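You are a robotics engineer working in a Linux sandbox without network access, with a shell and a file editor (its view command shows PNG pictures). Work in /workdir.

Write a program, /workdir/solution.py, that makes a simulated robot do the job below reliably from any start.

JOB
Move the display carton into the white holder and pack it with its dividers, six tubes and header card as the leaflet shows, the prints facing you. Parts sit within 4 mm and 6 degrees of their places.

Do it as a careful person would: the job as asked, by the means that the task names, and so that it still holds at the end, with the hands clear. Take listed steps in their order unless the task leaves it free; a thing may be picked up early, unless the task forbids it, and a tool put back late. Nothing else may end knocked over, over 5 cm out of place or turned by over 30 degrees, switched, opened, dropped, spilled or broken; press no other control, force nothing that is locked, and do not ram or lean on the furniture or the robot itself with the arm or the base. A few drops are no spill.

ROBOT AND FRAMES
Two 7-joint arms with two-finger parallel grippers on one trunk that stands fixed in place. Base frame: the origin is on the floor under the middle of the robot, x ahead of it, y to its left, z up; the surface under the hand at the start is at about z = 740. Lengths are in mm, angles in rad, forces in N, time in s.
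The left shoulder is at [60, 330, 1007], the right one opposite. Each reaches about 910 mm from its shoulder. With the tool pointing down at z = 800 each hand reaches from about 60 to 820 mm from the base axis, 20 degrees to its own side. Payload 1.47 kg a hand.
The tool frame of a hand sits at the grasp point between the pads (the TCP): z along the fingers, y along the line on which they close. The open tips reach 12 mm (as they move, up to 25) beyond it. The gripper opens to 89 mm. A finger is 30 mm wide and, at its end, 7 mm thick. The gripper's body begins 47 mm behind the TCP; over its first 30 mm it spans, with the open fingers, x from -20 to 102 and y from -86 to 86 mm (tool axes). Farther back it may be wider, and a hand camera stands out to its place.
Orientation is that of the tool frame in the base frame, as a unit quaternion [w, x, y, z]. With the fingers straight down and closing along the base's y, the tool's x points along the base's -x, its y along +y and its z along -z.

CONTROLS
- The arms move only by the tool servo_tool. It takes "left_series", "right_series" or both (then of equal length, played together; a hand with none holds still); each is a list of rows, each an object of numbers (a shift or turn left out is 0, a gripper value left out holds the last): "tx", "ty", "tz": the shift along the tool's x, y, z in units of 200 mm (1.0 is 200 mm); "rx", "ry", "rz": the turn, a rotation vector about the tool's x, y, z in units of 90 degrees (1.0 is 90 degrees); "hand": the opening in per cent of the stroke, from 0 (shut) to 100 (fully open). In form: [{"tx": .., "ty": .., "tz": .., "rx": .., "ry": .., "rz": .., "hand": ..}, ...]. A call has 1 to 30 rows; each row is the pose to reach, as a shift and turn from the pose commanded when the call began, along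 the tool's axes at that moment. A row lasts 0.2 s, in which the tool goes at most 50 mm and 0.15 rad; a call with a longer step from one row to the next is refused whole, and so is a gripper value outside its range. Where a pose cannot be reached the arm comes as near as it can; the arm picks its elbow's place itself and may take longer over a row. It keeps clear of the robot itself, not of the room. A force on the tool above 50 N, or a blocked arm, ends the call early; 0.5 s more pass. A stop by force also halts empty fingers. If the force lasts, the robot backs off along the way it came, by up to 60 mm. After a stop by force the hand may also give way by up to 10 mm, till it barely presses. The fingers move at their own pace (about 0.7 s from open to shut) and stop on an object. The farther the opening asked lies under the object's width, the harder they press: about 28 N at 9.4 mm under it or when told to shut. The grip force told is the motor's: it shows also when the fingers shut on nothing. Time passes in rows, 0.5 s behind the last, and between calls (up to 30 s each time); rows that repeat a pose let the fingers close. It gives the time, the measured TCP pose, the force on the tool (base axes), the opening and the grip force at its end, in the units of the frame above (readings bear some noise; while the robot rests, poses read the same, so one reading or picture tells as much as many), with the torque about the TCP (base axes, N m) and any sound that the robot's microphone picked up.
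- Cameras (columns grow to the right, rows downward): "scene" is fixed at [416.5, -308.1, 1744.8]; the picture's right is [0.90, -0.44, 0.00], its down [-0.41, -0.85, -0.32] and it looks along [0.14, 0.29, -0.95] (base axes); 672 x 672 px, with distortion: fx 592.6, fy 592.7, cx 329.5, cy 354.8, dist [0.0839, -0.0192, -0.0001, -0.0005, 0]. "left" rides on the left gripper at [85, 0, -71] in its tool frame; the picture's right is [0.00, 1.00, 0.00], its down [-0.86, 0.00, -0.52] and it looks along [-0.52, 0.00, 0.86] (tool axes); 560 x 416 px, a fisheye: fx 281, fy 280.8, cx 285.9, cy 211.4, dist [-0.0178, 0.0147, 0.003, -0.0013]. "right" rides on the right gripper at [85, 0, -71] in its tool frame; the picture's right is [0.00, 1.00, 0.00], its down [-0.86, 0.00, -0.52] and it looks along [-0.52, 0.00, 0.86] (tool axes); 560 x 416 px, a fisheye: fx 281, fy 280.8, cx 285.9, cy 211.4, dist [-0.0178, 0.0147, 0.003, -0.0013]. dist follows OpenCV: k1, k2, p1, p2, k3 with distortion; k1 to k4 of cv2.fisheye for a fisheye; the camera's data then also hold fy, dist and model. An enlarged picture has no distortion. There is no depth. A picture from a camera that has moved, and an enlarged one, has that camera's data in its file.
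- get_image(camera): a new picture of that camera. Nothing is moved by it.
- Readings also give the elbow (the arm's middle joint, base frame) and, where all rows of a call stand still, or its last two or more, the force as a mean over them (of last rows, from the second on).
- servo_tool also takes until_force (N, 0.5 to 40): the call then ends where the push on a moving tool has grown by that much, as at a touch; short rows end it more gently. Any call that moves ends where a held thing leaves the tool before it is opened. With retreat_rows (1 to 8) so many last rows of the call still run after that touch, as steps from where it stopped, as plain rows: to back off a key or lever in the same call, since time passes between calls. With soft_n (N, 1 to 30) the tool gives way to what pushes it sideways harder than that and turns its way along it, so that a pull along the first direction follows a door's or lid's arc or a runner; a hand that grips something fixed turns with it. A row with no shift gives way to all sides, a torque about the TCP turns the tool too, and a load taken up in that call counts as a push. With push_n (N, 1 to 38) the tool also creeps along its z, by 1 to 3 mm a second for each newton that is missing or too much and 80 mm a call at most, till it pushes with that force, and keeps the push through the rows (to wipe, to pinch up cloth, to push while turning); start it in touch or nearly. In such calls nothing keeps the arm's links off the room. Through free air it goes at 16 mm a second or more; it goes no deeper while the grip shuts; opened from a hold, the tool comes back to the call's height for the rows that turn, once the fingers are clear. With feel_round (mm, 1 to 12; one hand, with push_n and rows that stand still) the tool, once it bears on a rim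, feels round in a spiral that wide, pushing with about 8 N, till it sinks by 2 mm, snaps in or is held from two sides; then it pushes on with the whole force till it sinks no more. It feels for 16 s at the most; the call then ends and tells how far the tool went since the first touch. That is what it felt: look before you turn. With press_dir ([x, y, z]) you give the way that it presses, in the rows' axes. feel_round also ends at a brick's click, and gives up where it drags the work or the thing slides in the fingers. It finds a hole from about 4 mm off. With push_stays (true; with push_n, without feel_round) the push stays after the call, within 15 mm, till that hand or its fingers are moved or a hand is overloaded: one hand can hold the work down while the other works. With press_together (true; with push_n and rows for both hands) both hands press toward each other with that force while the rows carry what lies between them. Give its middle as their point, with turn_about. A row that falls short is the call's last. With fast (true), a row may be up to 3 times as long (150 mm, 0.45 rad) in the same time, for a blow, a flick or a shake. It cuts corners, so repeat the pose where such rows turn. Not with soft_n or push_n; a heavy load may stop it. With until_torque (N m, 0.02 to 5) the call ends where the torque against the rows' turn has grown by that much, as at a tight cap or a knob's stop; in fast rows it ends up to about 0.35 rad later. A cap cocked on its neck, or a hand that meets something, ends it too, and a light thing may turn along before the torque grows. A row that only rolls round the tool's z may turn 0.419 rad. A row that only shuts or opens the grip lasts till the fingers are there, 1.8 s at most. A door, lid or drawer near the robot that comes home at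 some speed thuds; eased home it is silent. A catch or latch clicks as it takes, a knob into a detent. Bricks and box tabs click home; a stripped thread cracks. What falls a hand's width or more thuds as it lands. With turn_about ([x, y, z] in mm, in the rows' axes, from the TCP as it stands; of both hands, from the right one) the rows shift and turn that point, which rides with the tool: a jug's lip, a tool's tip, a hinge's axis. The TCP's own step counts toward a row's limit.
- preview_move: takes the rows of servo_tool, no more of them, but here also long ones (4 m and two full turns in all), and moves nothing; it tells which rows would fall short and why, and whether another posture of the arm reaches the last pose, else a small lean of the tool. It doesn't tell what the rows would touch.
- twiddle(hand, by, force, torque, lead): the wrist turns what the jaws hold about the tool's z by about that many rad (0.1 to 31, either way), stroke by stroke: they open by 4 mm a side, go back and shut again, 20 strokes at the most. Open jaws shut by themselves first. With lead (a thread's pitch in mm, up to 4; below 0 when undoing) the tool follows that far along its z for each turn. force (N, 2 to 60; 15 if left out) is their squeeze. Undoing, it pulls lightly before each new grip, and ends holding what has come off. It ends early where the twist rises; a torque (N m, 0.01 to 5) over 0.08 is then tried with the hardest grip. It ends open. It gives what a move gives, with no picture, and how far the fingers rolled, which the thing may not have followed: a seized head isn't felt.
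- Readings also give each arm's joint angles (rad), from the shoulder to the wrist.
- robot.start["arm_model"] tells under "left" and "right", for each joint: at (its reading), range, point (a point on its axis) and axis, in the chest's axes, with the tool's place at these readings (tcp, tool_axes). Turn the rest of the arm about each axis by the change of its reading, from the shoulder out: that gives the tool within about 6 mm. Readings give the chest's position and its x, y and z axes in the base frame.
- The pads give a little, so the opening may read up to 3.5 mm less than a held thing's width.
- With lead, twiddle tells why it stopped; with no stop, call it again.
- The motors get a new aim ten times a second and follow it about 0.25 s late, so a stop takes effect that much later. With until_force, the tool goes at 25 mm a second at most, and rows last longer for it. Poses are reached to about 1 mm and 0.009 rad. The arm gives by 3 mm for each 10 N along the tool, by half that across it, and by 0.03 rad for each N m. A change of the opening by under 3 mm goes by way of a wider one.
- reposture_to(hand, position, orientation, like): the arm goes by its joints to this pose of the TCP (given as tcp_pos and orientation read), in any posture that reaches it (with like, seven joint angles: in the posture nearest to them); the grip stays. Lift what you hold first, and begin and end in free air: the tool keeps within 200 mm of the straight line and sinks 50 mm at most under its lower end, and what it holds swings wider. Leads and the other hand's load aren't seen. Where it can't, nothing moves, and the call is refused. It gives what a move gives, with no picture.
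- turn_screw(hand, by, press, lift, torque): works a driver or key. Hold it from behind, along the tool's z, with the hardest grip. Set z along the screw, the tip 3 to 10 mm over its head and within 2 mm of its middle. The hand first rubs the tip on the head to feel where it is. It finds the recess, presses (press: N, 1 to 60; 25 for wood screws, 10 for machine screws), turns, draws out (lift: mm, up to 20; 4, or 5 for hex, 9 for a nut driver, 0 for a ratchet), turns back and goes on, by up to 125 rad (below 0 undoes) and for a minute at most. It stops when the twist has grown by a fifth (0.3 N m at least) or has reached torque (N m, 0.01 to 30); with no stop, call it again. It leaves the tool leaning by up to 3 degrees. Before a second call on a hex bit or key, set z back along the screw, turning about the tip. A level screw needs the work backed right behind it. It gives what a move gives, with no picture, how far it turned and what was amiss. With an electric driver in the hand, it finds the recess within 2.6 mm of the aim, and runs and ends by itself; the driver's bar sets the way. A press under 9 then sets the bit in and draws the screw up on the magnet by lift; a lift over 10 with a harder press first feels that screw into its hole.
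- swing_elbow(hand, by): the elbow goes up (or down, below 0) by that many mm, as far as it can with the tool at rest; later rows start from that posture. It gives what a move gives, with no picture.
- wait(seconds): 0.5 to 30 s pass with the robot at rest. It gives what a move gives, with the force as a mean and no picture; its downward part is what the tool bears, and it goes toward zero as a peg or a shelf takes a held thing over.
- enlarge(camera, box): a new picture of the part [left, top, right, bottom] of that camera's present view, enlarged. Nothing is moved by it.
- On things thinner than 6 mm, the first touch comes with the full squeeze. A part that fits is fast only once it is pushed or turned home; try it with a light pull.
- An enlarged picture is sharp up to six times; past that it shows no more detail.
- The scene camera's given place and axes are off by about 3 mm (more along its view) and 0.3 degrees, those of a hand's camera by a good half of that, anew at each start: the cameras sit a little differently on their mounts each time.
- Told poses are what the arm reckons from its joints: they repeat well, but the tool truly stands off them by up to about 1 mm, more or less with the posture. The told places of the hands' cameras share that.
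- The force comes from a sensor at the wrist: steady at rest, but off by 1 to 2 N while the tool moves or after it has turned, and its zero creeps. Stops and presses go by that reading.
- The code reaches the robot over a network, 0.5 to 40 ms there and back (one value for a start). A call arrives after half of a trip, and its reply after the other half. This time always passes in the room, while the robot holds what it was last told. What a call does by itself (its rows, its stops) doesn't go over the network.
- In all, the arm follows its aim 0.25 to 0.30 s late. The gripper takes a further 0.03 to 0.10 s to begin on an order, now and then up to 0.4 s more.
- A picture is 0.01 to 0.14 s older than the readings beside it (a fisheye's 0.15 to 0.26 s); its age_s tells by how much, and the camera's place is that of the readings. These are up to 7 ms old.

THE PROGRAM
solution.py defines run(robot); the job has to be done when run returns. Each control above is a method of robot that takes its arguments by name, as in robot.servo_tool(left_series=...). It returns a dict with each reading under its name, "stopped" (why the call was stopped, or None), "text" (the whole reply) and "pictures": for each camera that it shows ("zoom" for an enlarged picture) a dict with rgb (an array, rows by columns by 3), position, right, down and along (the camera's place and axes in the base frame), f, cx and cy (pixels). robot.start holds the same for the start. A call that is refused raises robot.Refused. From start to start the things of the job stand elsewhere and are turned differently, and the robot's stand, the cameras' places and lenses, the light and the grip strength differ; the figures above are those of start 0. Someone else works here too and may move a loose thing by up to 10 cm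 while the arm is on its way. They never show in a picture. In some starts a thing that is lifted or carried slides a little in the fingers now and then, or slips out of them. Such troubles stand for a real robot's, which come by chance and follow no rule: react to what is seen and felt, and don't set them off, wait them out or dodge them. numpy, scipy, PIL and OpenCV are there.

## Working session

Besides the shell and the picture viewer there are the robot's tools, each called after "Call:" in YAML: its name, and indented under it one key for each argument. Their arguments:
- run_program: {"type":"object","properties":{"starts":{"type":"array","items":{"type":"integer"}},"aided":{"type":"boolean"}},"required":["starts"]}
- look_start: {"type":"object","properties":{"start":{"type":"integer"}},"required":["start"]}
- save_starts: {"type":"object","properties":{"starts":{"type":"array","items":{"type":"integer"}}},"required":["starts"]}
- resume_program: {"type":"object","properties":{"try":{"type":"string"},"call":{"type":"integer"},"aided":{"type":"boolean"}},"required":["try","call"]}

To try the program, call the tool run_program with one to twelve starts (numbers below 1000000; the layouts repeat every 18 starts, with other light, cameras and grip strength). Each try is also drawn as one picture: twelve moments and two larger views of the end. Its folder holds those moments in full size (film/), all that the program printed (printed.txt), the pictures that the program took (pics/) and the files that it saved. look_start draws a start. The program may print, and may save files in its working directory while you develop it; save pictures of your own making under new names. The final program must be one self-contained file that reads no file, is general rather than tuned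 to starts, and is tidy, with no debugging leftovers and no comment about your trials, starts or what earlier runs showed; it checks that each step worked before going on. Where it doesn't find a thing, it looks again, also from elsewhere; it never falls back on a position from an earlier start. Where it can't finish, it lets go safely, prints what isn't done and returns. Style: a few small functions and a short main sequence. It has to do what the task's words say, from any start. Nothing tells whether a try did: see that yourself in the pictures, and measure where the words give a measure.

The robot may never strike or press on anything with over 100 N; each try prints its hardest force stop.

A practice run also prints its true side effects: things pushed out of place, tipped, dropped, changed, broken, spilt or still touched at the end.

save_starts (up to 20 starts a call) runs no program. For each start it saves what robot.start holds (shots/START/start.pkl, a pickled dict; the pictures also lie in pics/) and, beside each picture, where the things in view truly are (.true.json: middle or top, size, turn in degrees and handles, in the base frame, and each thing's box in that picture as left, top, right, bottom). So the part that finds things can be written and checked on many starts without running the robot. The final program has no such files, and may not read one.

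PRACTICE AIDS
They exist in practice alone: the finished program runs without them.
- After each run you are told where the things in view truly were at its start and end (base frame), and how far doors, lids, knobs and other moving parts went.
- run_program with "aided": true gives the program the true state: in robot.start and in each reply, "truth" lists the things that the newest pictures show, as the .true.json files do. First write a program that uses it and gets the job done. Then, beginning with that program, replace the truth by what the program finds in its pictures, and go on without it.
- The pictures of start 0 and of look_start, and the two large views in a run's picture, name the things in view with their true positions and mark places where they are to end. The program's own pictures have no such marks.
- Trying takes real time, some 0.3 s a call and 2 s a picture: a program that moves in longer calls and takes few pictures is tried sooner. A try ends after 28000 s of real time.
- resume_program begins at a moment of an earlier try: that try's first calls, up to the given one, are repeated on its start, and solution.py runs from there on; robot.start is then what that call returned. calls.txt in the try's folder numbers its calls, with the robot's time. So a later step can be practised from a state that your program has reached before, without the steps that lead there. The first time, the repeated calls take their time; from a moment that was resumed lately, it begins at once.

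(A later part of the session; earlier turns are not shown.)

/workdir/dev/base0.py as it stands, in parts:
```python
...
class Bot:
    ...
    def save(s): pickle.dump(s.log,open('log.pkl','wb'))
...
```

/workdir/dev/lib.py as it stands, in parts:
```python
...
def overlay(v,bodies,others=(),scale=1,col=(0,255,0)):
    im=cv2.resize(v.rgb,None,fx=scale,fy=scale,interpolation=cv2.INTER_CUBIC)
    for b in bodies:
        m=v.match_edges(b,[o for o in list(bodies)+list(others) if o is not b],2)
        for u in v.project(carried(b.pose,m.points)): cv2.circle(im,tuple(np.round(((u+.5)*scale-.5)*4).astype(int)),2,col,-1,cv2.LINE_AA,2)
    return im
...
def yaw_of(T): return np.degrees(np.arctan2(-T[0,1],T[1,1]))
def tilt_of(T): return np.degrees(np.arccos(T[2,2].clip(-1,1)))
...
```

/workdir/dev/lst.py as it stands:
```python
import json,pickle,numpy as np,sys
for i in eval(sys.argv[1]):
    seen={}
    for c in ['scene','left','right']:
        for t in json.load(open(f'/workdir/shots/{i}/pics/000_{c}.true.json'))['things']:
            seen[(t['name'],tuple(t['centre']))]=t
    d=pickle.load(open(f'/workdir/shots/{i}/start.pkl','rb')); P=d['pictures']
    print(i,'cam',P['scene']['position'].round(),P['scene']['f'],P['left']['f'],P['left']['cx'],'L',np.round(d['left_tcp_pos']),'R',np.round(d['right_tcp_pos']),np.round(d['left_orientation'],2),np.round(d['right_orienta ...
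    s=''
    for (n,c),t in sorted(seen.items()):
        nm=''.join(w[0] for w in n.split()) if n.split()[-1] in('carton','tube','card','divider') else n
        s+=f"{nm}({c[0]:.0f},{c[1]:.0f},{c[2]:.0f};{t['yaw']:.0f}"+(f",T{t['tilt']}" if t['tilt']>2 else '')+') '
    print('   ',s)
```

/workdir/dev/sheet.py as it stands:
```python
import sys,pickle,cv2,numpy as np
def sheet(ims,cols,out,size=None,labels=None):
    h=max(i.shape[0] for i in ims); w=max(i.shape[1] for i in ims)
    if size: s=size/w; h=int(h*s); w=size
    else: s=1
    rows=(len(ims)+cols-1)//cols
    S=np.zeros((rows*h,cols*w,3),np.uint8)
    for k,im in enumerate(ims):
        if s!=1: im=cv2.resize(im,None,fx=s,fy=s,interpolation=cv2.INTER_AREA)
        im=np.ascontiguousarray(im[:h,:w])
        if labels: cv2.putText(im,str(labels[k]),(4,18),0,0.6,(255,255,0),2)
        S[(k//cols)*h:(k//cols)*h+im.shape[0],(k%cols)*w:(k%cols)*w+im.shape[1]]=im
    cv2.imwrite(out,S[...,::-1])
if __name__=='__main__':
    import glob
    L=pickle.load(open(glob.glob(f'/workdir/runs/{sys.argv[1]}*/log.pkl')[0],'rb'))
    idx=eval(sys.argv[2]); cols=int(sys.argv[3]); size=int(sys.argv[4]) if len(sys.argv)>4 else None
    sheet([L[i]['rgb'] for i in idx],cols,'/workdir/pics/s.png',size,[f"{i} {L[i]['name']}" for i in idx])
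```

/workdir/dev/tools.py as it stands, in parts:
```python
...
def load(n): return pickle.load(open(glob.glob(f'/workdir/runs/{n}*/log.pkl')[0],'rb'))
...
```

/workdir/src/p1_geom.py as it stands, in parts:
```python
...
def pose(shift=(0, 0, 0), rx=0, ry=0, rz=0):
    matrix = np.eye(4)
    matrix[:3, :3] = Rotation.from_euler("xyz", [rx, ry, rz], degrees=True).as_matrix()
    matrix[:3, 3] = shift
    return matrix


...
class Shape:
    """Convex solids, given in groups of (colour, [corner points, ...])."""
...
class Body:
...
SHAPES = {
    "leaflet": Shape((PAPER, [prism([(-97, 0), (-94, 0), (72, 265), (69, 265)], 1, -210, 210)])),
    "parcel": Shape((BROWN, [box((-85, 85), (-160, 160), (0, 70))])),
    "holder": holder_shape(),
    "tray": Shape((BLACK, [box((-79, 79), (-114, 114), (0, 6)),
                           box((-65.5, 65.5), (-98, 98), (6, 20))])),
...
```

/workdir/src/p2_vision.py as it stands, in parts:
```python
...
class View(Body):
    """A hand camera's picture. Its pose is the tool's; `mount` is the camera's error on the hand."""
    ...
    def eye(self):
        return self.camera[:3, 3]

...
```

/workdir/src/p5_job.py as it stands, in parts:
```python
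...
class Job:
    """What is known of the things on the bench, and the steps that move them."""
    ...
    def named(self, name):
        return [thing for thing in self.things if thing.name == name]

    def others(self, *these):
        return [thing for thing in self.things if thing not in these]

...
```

View /workdir/runs/010_start57/film.png

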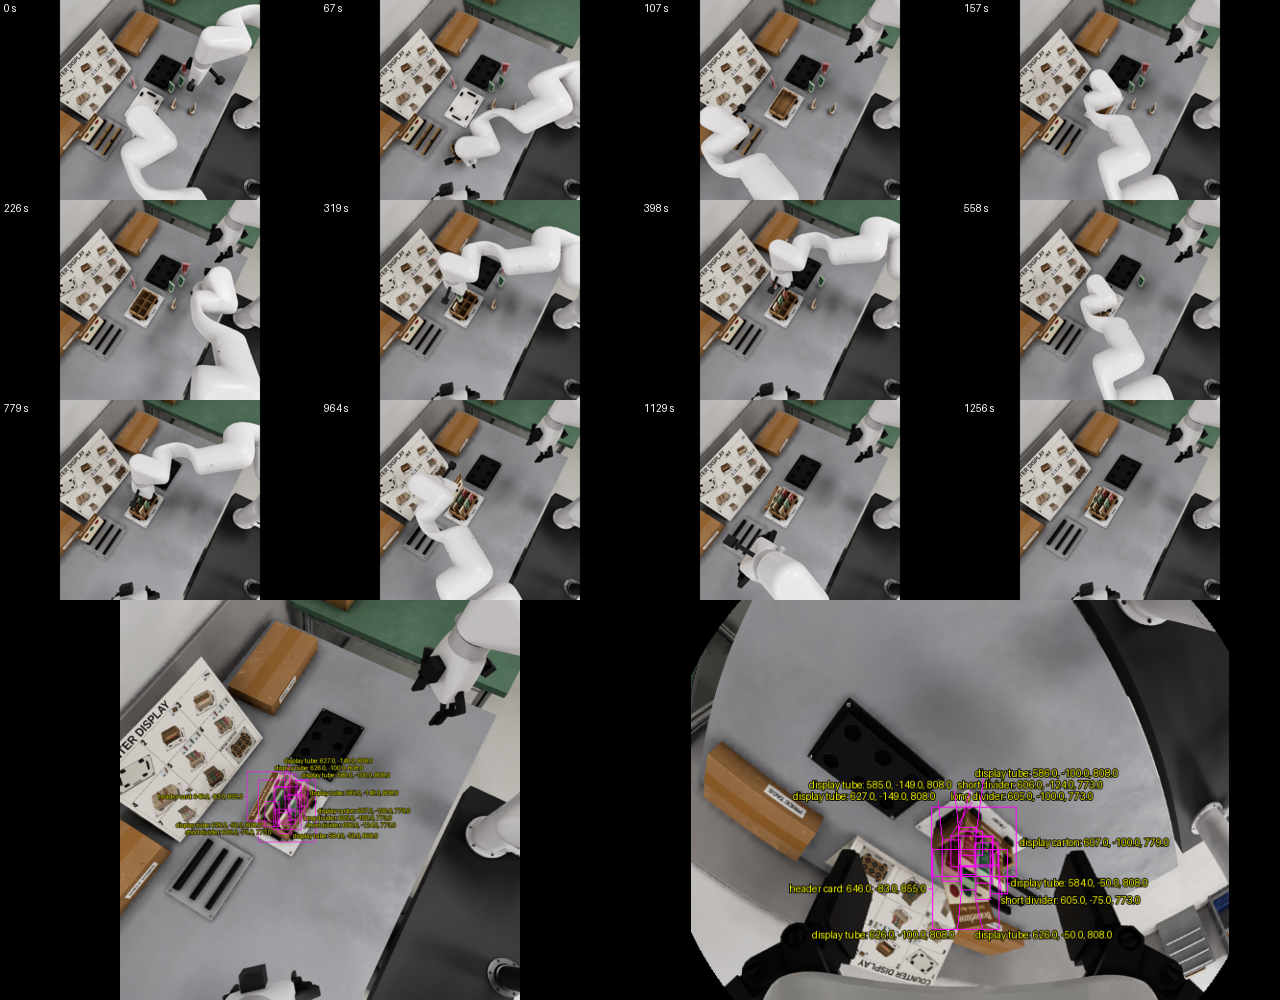

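```bash
cd /workdir; cat >> dev/lib.py <<'EOF'
from PIL import Image
def rundir(r): return sorted(glob.glob(f'/workdir/runs/{r}*'))[-1]
_S={}
def snap(r,k):
    d=rundir(r)
    if d not in _S: _S[d]=pickle.load(open(d+'/snaps.pkl','rb'))
    s=_S[d][k]; V=[]
    for v in s['views']:
        f=glob.glob(f"{d}/pics/{v['meta']['n']+1:03d}_*.png")[0]
        pic=dict(v['meta'],rgb=np.array(Image.open(f).convert('RGB')))
        rb=[Body(Shape(*[(c,[p]) for c,p in zip(cs,ps)]),T) for cs,ps,T in v['rb']]
        w=View(pic,v['tool0'],Body(None,v['mount']),v['grey'],rb); w.pose=v['pose']; w.tool0=v['tool0']; V.append(w)
    job=Job.__new__(Job); job.things=[Body(SHAPES[n],p,n) for n,p in s['others']]; job.packed={}
    b=Body(SHAPES[s['name']],s['before'],s['name']); job.things.append(b)
    return job,b,V,s
def savepics(ims,name='s',cols=4,size=400):
    ims=[cv2.resize(i,(size,int(size*i.shape[0]/i.shape[1])),interpolation=cv2.INTER_AREA) for i in ims]
    h=max(i.shape[0] for i in ims); rows=(len(ims)+cols-1)//cols; out=np.zeros((rows*h,cols*size,3),np.uint8)
    for k,i in enumerate(ims): out[k//cols*h:k//cols*h+i.shape[0],k%cols*size:(k%cols+1)*size]=i
    Image.fromarray(out).save(f'/workdir/pics/{name}.png')
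EOF
cat > dev/ov.py <<'EOF'
exec(open('/workdir/dev/lib.py').read())
ims=[]
for k in eval(sys.argv[2]):
    job,b,V,s=snap(sys.argv[1],k); b.pose=s['after']
    for v in V[:int(sys.argv[5]) if len(sys.argv)>5 else 9]: ims.append(overlay(v,[b],job.others(b),2)); print(k,v.rgb.shape,v.eye.round(),round(v.focal[0]/norm(v.eye-b.middle),2))
savepics(ims,cols=int(sys.argv[3]),size=int(sys.argv[4]))
EOF
cd dev; ls ../runs/010_start57 ; ls ../runs/010_start57/pics | head -8; python ov.py 010 "[47,67]" 2 700
```

```text
calls.pkl
calls.txt
dbg.txt
film
film.png
pics
printed.txt
snaps.pkl
solution.py
000_left.json
000_left.png
000_right.json
000_right.png
000_scene.json
000_scene.png
005_left.json
005_left.pngTraceback (most recent call last):
  File "/workdir/dev/ov.py", line 4, in <module>
    job,b,V,s=snap(sys.argv[1],k); b.pose=s['after']
              ~~~~^^^^^^^^^^^^^^^
  File "<string>", line 53, in snap
IndexError: list index out of range
```

View /workdir/pics/s.png

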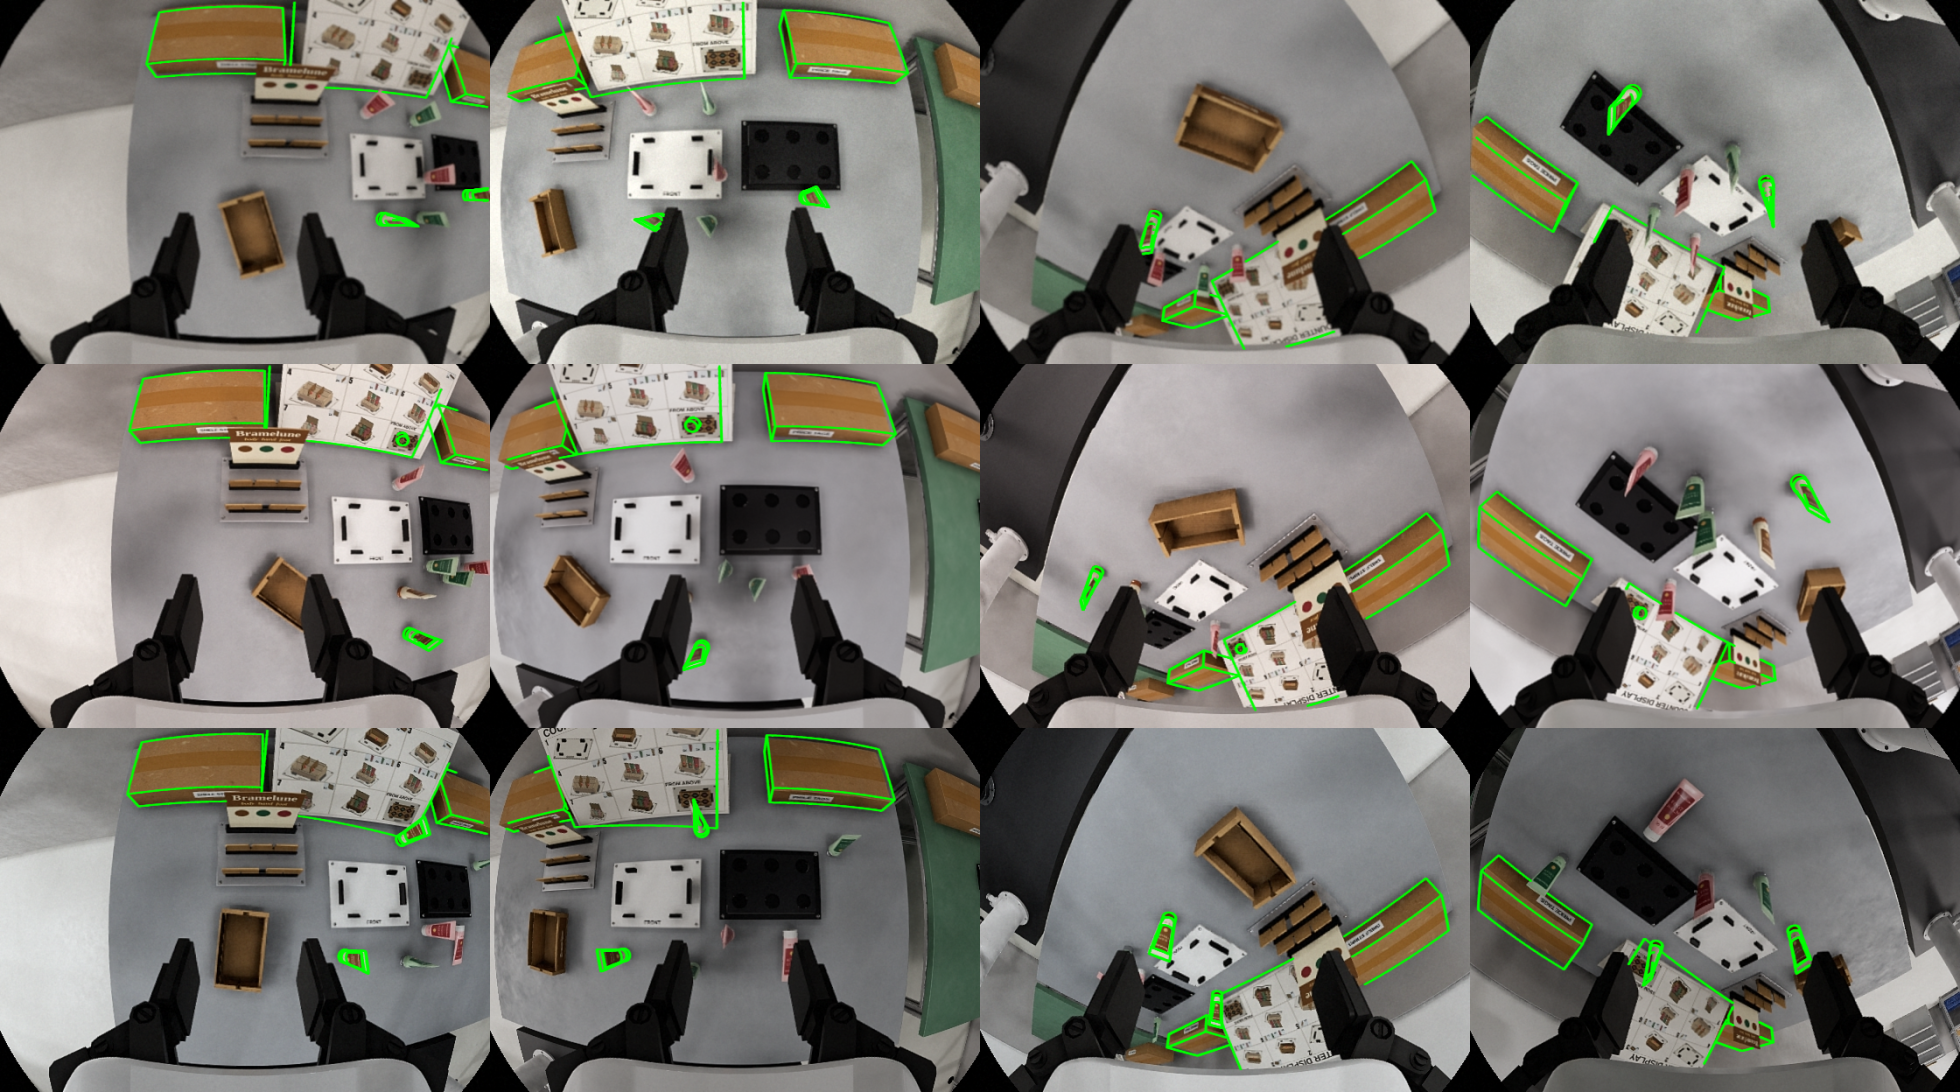

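```bash
cd /workdir/dev; ls ../runs/010_start57/pics | grep png | tr '\n' ' ' | cut -c1-1500; echo; ls ../runs/010_start57/pics | wc -l; head -12 ../runs/010_start57/calls.txt | cut -c1-200; python - <<'EOF'
import pickle
s=pickle.load(open('/workdir/runs/010_start57/snaps.pkl','rb'))
print([v['meta']['n'] for v in s[0]['views']],[v['meta']['n'] for v in s[47]['views']], s[47]['views'][0]['meta'].keys())
EOF
```

```text
000_left.png 000_right.png 000_scene.png 005_left.png 006_right.png 008_zoom.png 012_zoom.png 017_left.png 018_right.png 019_zoom.png 021_zoom.png 026_left.png 027_right.png 028_zoom.png 029_zoom.png 038_zoom.png 039_zoom.png 045_zoom.png 046_zoom.png 058_left.png 059_right.png 060_zoom.png 061_zoom.png 071_zoom.png 072_zoom.png 078_zoom.png 079_zoom.png 083_left.png 084_right.png 085_zoom.png 086_zoom.png 097_zoom.png 098_zoom.png 101_zoom.png 102_zoom.png 108_zoom.png 109_zoom.png 111_left.png 112_right.png 113_zoom.png 114_zoom.png 126_zoom.png 127_zoom.png 133_zoom.png 134_zoom.png 139_left.png 140_right.png 141_zoom.png 142_zoom.png 152_zoom.png 153_zoom.png 159_zoom.png 160_zoom.png 168_left.png 169_right.png 170_zoom.png 171_zoom.png 180_zoom.png 181_zoom.png 187_zoom.png 188_zoom.png 190_left.png 191_right.png 192_zoom.png 193_zoom.png 202_zoom.png 203_zoom.png 206_zoom.png 207_zoom.png 211_zoom.png 212_zoom.png 214_zoom.png 215_zoom.png 221_zoom.png 222_zoom.png 224_left.png 225_right.png 226_zoom.png 227_zoom.png 230_left.png 231_right.png 232_zoom.png 233_zoom.png 241_zoom.png 242_zoom.png 245_zoom.png 246_zoom.png 251_zoom.png 252_zoom.png 254_left.png 255_right.png 256_zoom.png 257_zoom.png 264_zoom.png 265_zoom.png 267_zoom.png 268_zoom.png 270_zoom.png 271_zoom.png 273_zoom.png 274_zoom.png 280_zoom.png 281_zoom.png 283_left.png 284_right.png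 285_zoom.png 286_zoom.png 292_zoom.png 293_zoom.png 296_zoom.png 297_zoom.png 299_zoom.png 300_zoom.png 302_zoom.png 303

654
1 4.2 s reposture_to
2 6.3 s reposture_to
3 8.5 s reposture_to
4 8.5 s get_image
5 8.5 s get_image
6 9.9 s servo_tool
7 9.9 s enlarge
8 11.3 s servo_tool
9 12.6 s servo_tool
10 12.6 s enlarge
11 14.0 s servo_tool
12 16.8 s reposture_to
[4, 5, 14, 15] [134, 135] dict_keys(['position', 'right', 'down', 'along', 'f', 'cx', 'cy', 'age_s', 'n'])
```

```bash
cd /workdir/dev; python - <<'EOF'
s=open('lib.py').read()
s=s.replace('''f=glob.glob(f"{d}/pics/{v['meta']['n']+1:03d}_*.png")[0]''','''f=picfile(d,v['meta']['n'])''')
s=s.replace("def snap(r,k):",'''_P={}
def picfile(d,n):
    if d not in _P:
        ns=[int(l.split()[0]) for l in open(d+'/calls.txt') if l.split()[3] in ('get_image','enlarge')]
        fs=sorted(glob.glob(d+'/pics/*.png'),key=lambda f:int(f.split('/')[-1].split('_')[0])); fs=[f for f in fs if '/000_' not in f]
        _P[d]=dict(zip(ns,fs))
    return _P[d][n]
def snap(r,k):''')
open('lib.py','w').write(s)
EOF
python ov.py 010 "[47,67]" 2 700
```

```text
47 (560, 560, 3) [ 624. -119. 1029.] 1.49
47 (560, 560, 3) [ 317. -449. 1148.] 1.81
67 (560, 560, 3) [ 319.  350. 1154.] 1.73
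67 (560, 560, 3) [ 629.  -63. 1013.] 1.48
```

View /workdir/pics/s.png

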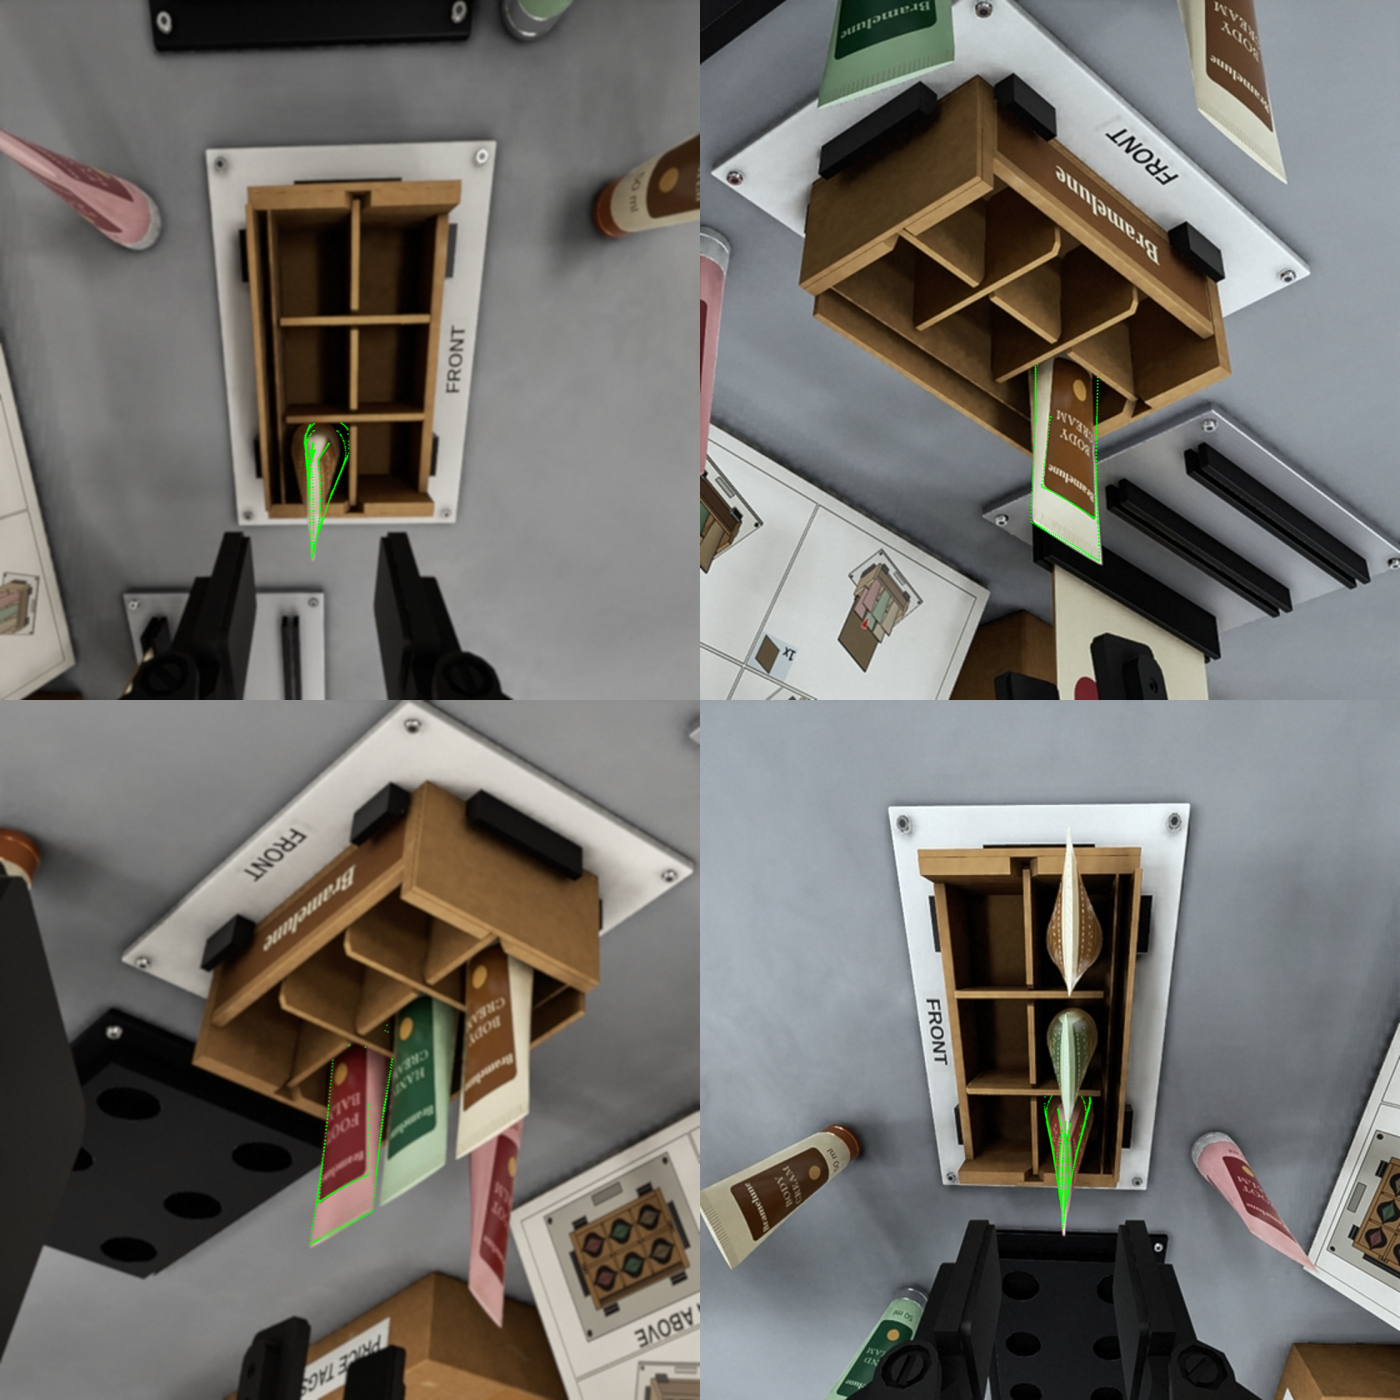

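```bash
cd /workdir/dev; cat > t20.py <<'EOF'
exec(open('/workdir/dev/lib.py').read())
job,b,V,s=snap('010',45); print(s['truth'][:2])
ims=[]
for k in (45,51,58):
    job,b,V,s=snap('010',k); b.pose=s['after']
    for v in V:
        im=overlay(v,[b],job.others(b),2); ims.append(im); print(k,v.eye.round(),round(v.focal[0]/norm(v.eye-b.middle),2))
savepics([ims[i] for i in (0,1,2,3,4,5)],cols=3,size=620)
EOF
python t20.py
```

```text
[{'name': 'display carton', 'centre': [606.0, -99.0, 779.0], 'size': [162.0, 95.0, 66.0], 'yaw': -90.0, 'tilt': 0, 'foot_top_z': [746.0, 812.0]}, {'name': 'long divider', 'centre': [605.0, -99.0, 773.0], 'size': [154.0, 3.0, 48.0], 'yaw': -90.0, 'tilt': 0, 'foot_top_z': [749.0, 797.0]}]
45 [ 367. -269. 1020.] 2.62
45 [ 317. -448. 1147.] 2.35
51 [ 319.  350. 1154.] 2.0
51 [ 598. -296.  998.] 2.5
58 [ 319.  350. 1153.] 1.47
58 [ 588. -397. 1003.] 2.51
```

View /workdir/pics/s.png

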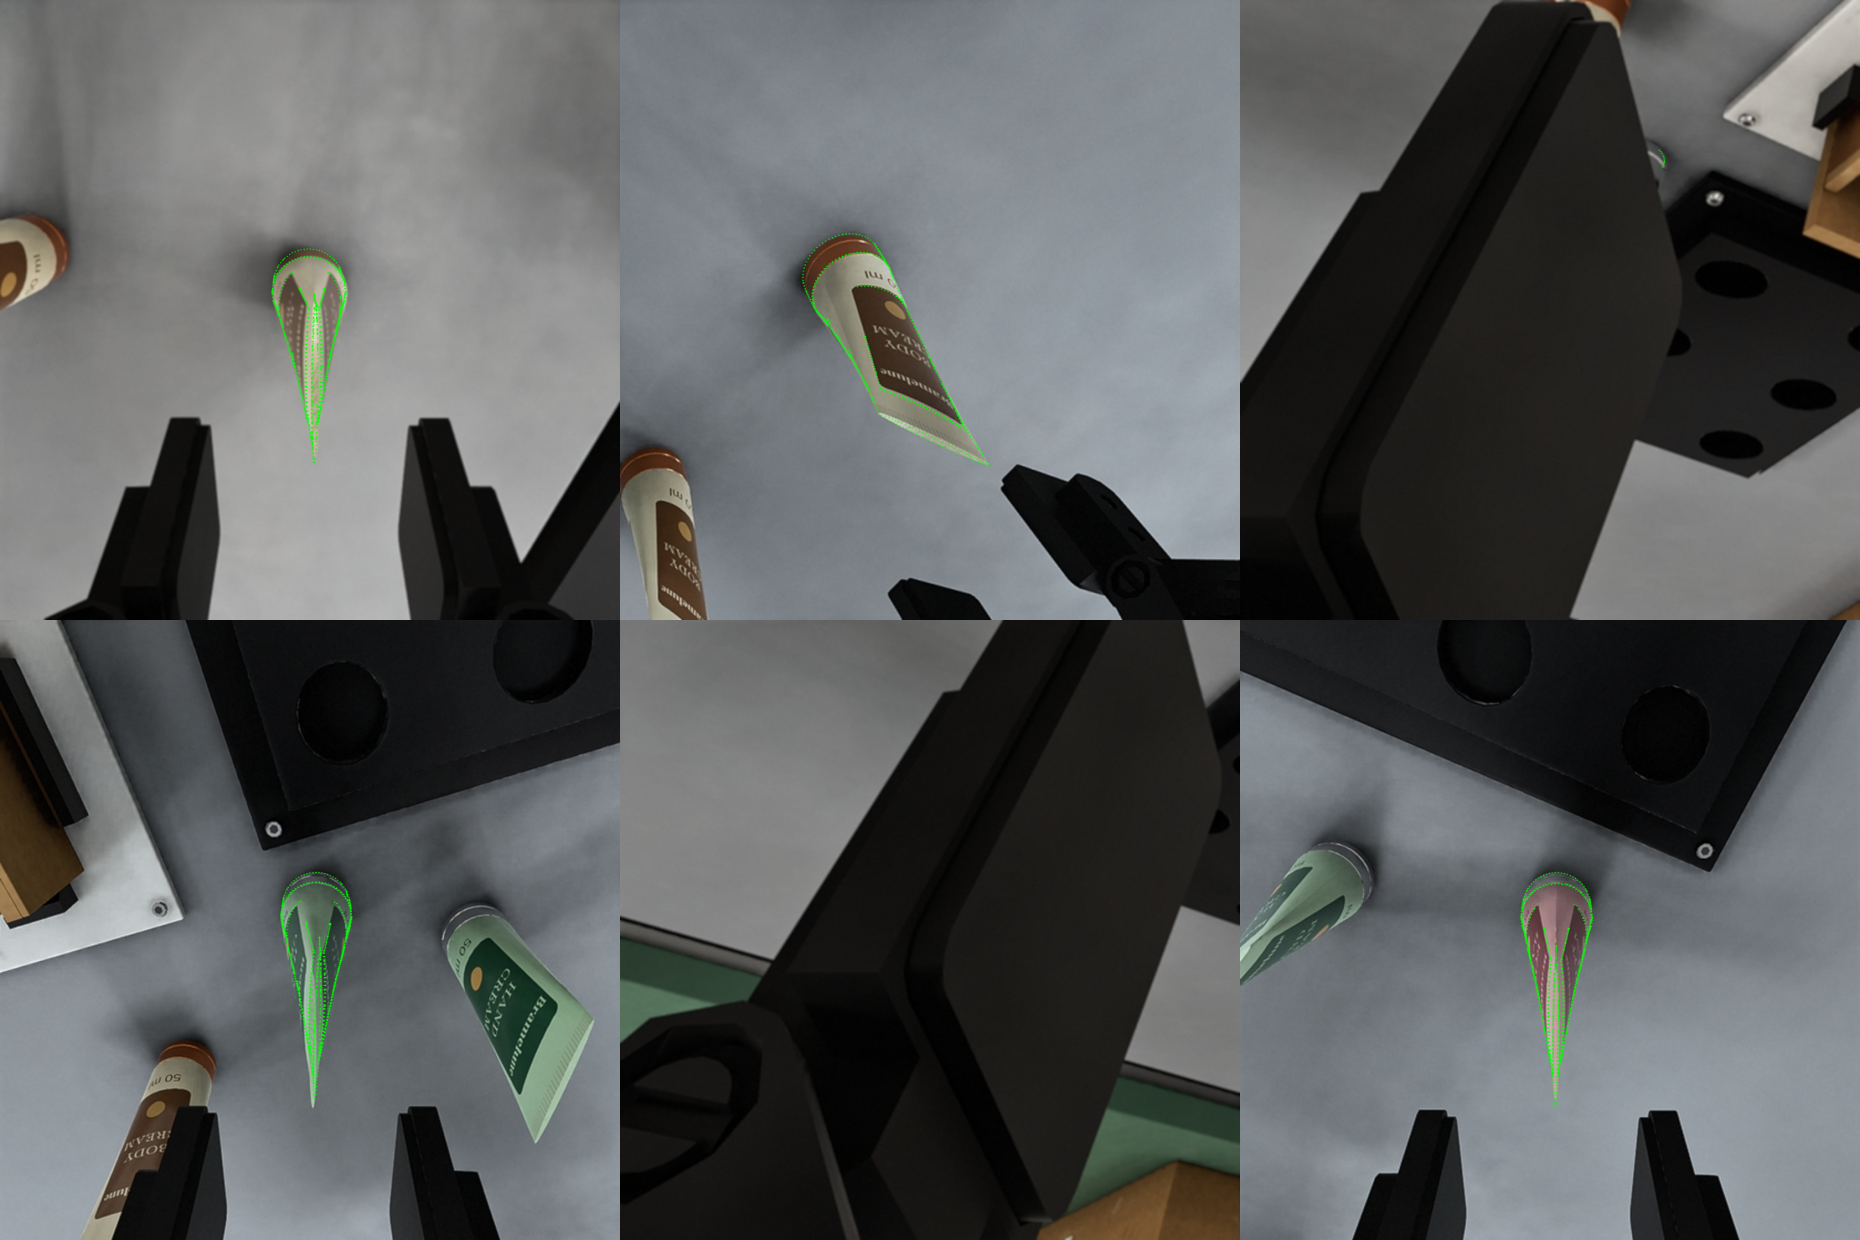

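```bash
cd /workdir/dev; cat > t20.py <<'EOF'
exec(open('/workdir/dev/lib.py').read())
ims=[]
for k in (130,):
    job,b,V,s=snap('010',k); b.pose=s['after']; c=job.named('carton')[0]
    print(c.pose[:3,3],yaw_of(c.pose),tilt_of(c.pose),[t for t in s['truth'] if 'carton' in t['name'] or 'header' in t['name']])
    for v in V:
        im=overlay(v,[b,c],job.others(b,c),2); ims.append(im); print(k,v.eye.round(),round(v.focal[0]/norm(v.eye-b.middle),2))
savepics(ims,cols=2,size=950)
EOF
python t20.py; python lst.py | cut -c1-260 | head -20
```

```text
[607.47 -97.62 746.22] 0.1423019525289298 0.2517451522981975 [{'name': 'display carton', 'centre': [606.0, -99.0, 779.0], 'size': [162.0, 95.0, 66.0], 'yaw': -90.0, 'tilt': 0, 'foot_top_z': [746.0, 812.0]}, {'name': 'header card', 'centre': [648.0, -99.0, 911.0], 'size': [140.0, 2.0, 170.0], 'yaw': -89.0, 'tilt': 0, 'foot_top_z': [826.0, 997.0]}]
130 [ 651. -125. 1104.] 2.16
130 [ 317. -449. 1148.] 1.85Traceback (most recent call last):
  File "/workdir/dev/lst.py", line 2, in <module>
    for i in eval(sys.argv[1]):
                  ~~~~~~~~^^^
IndexError: list index out of range
```

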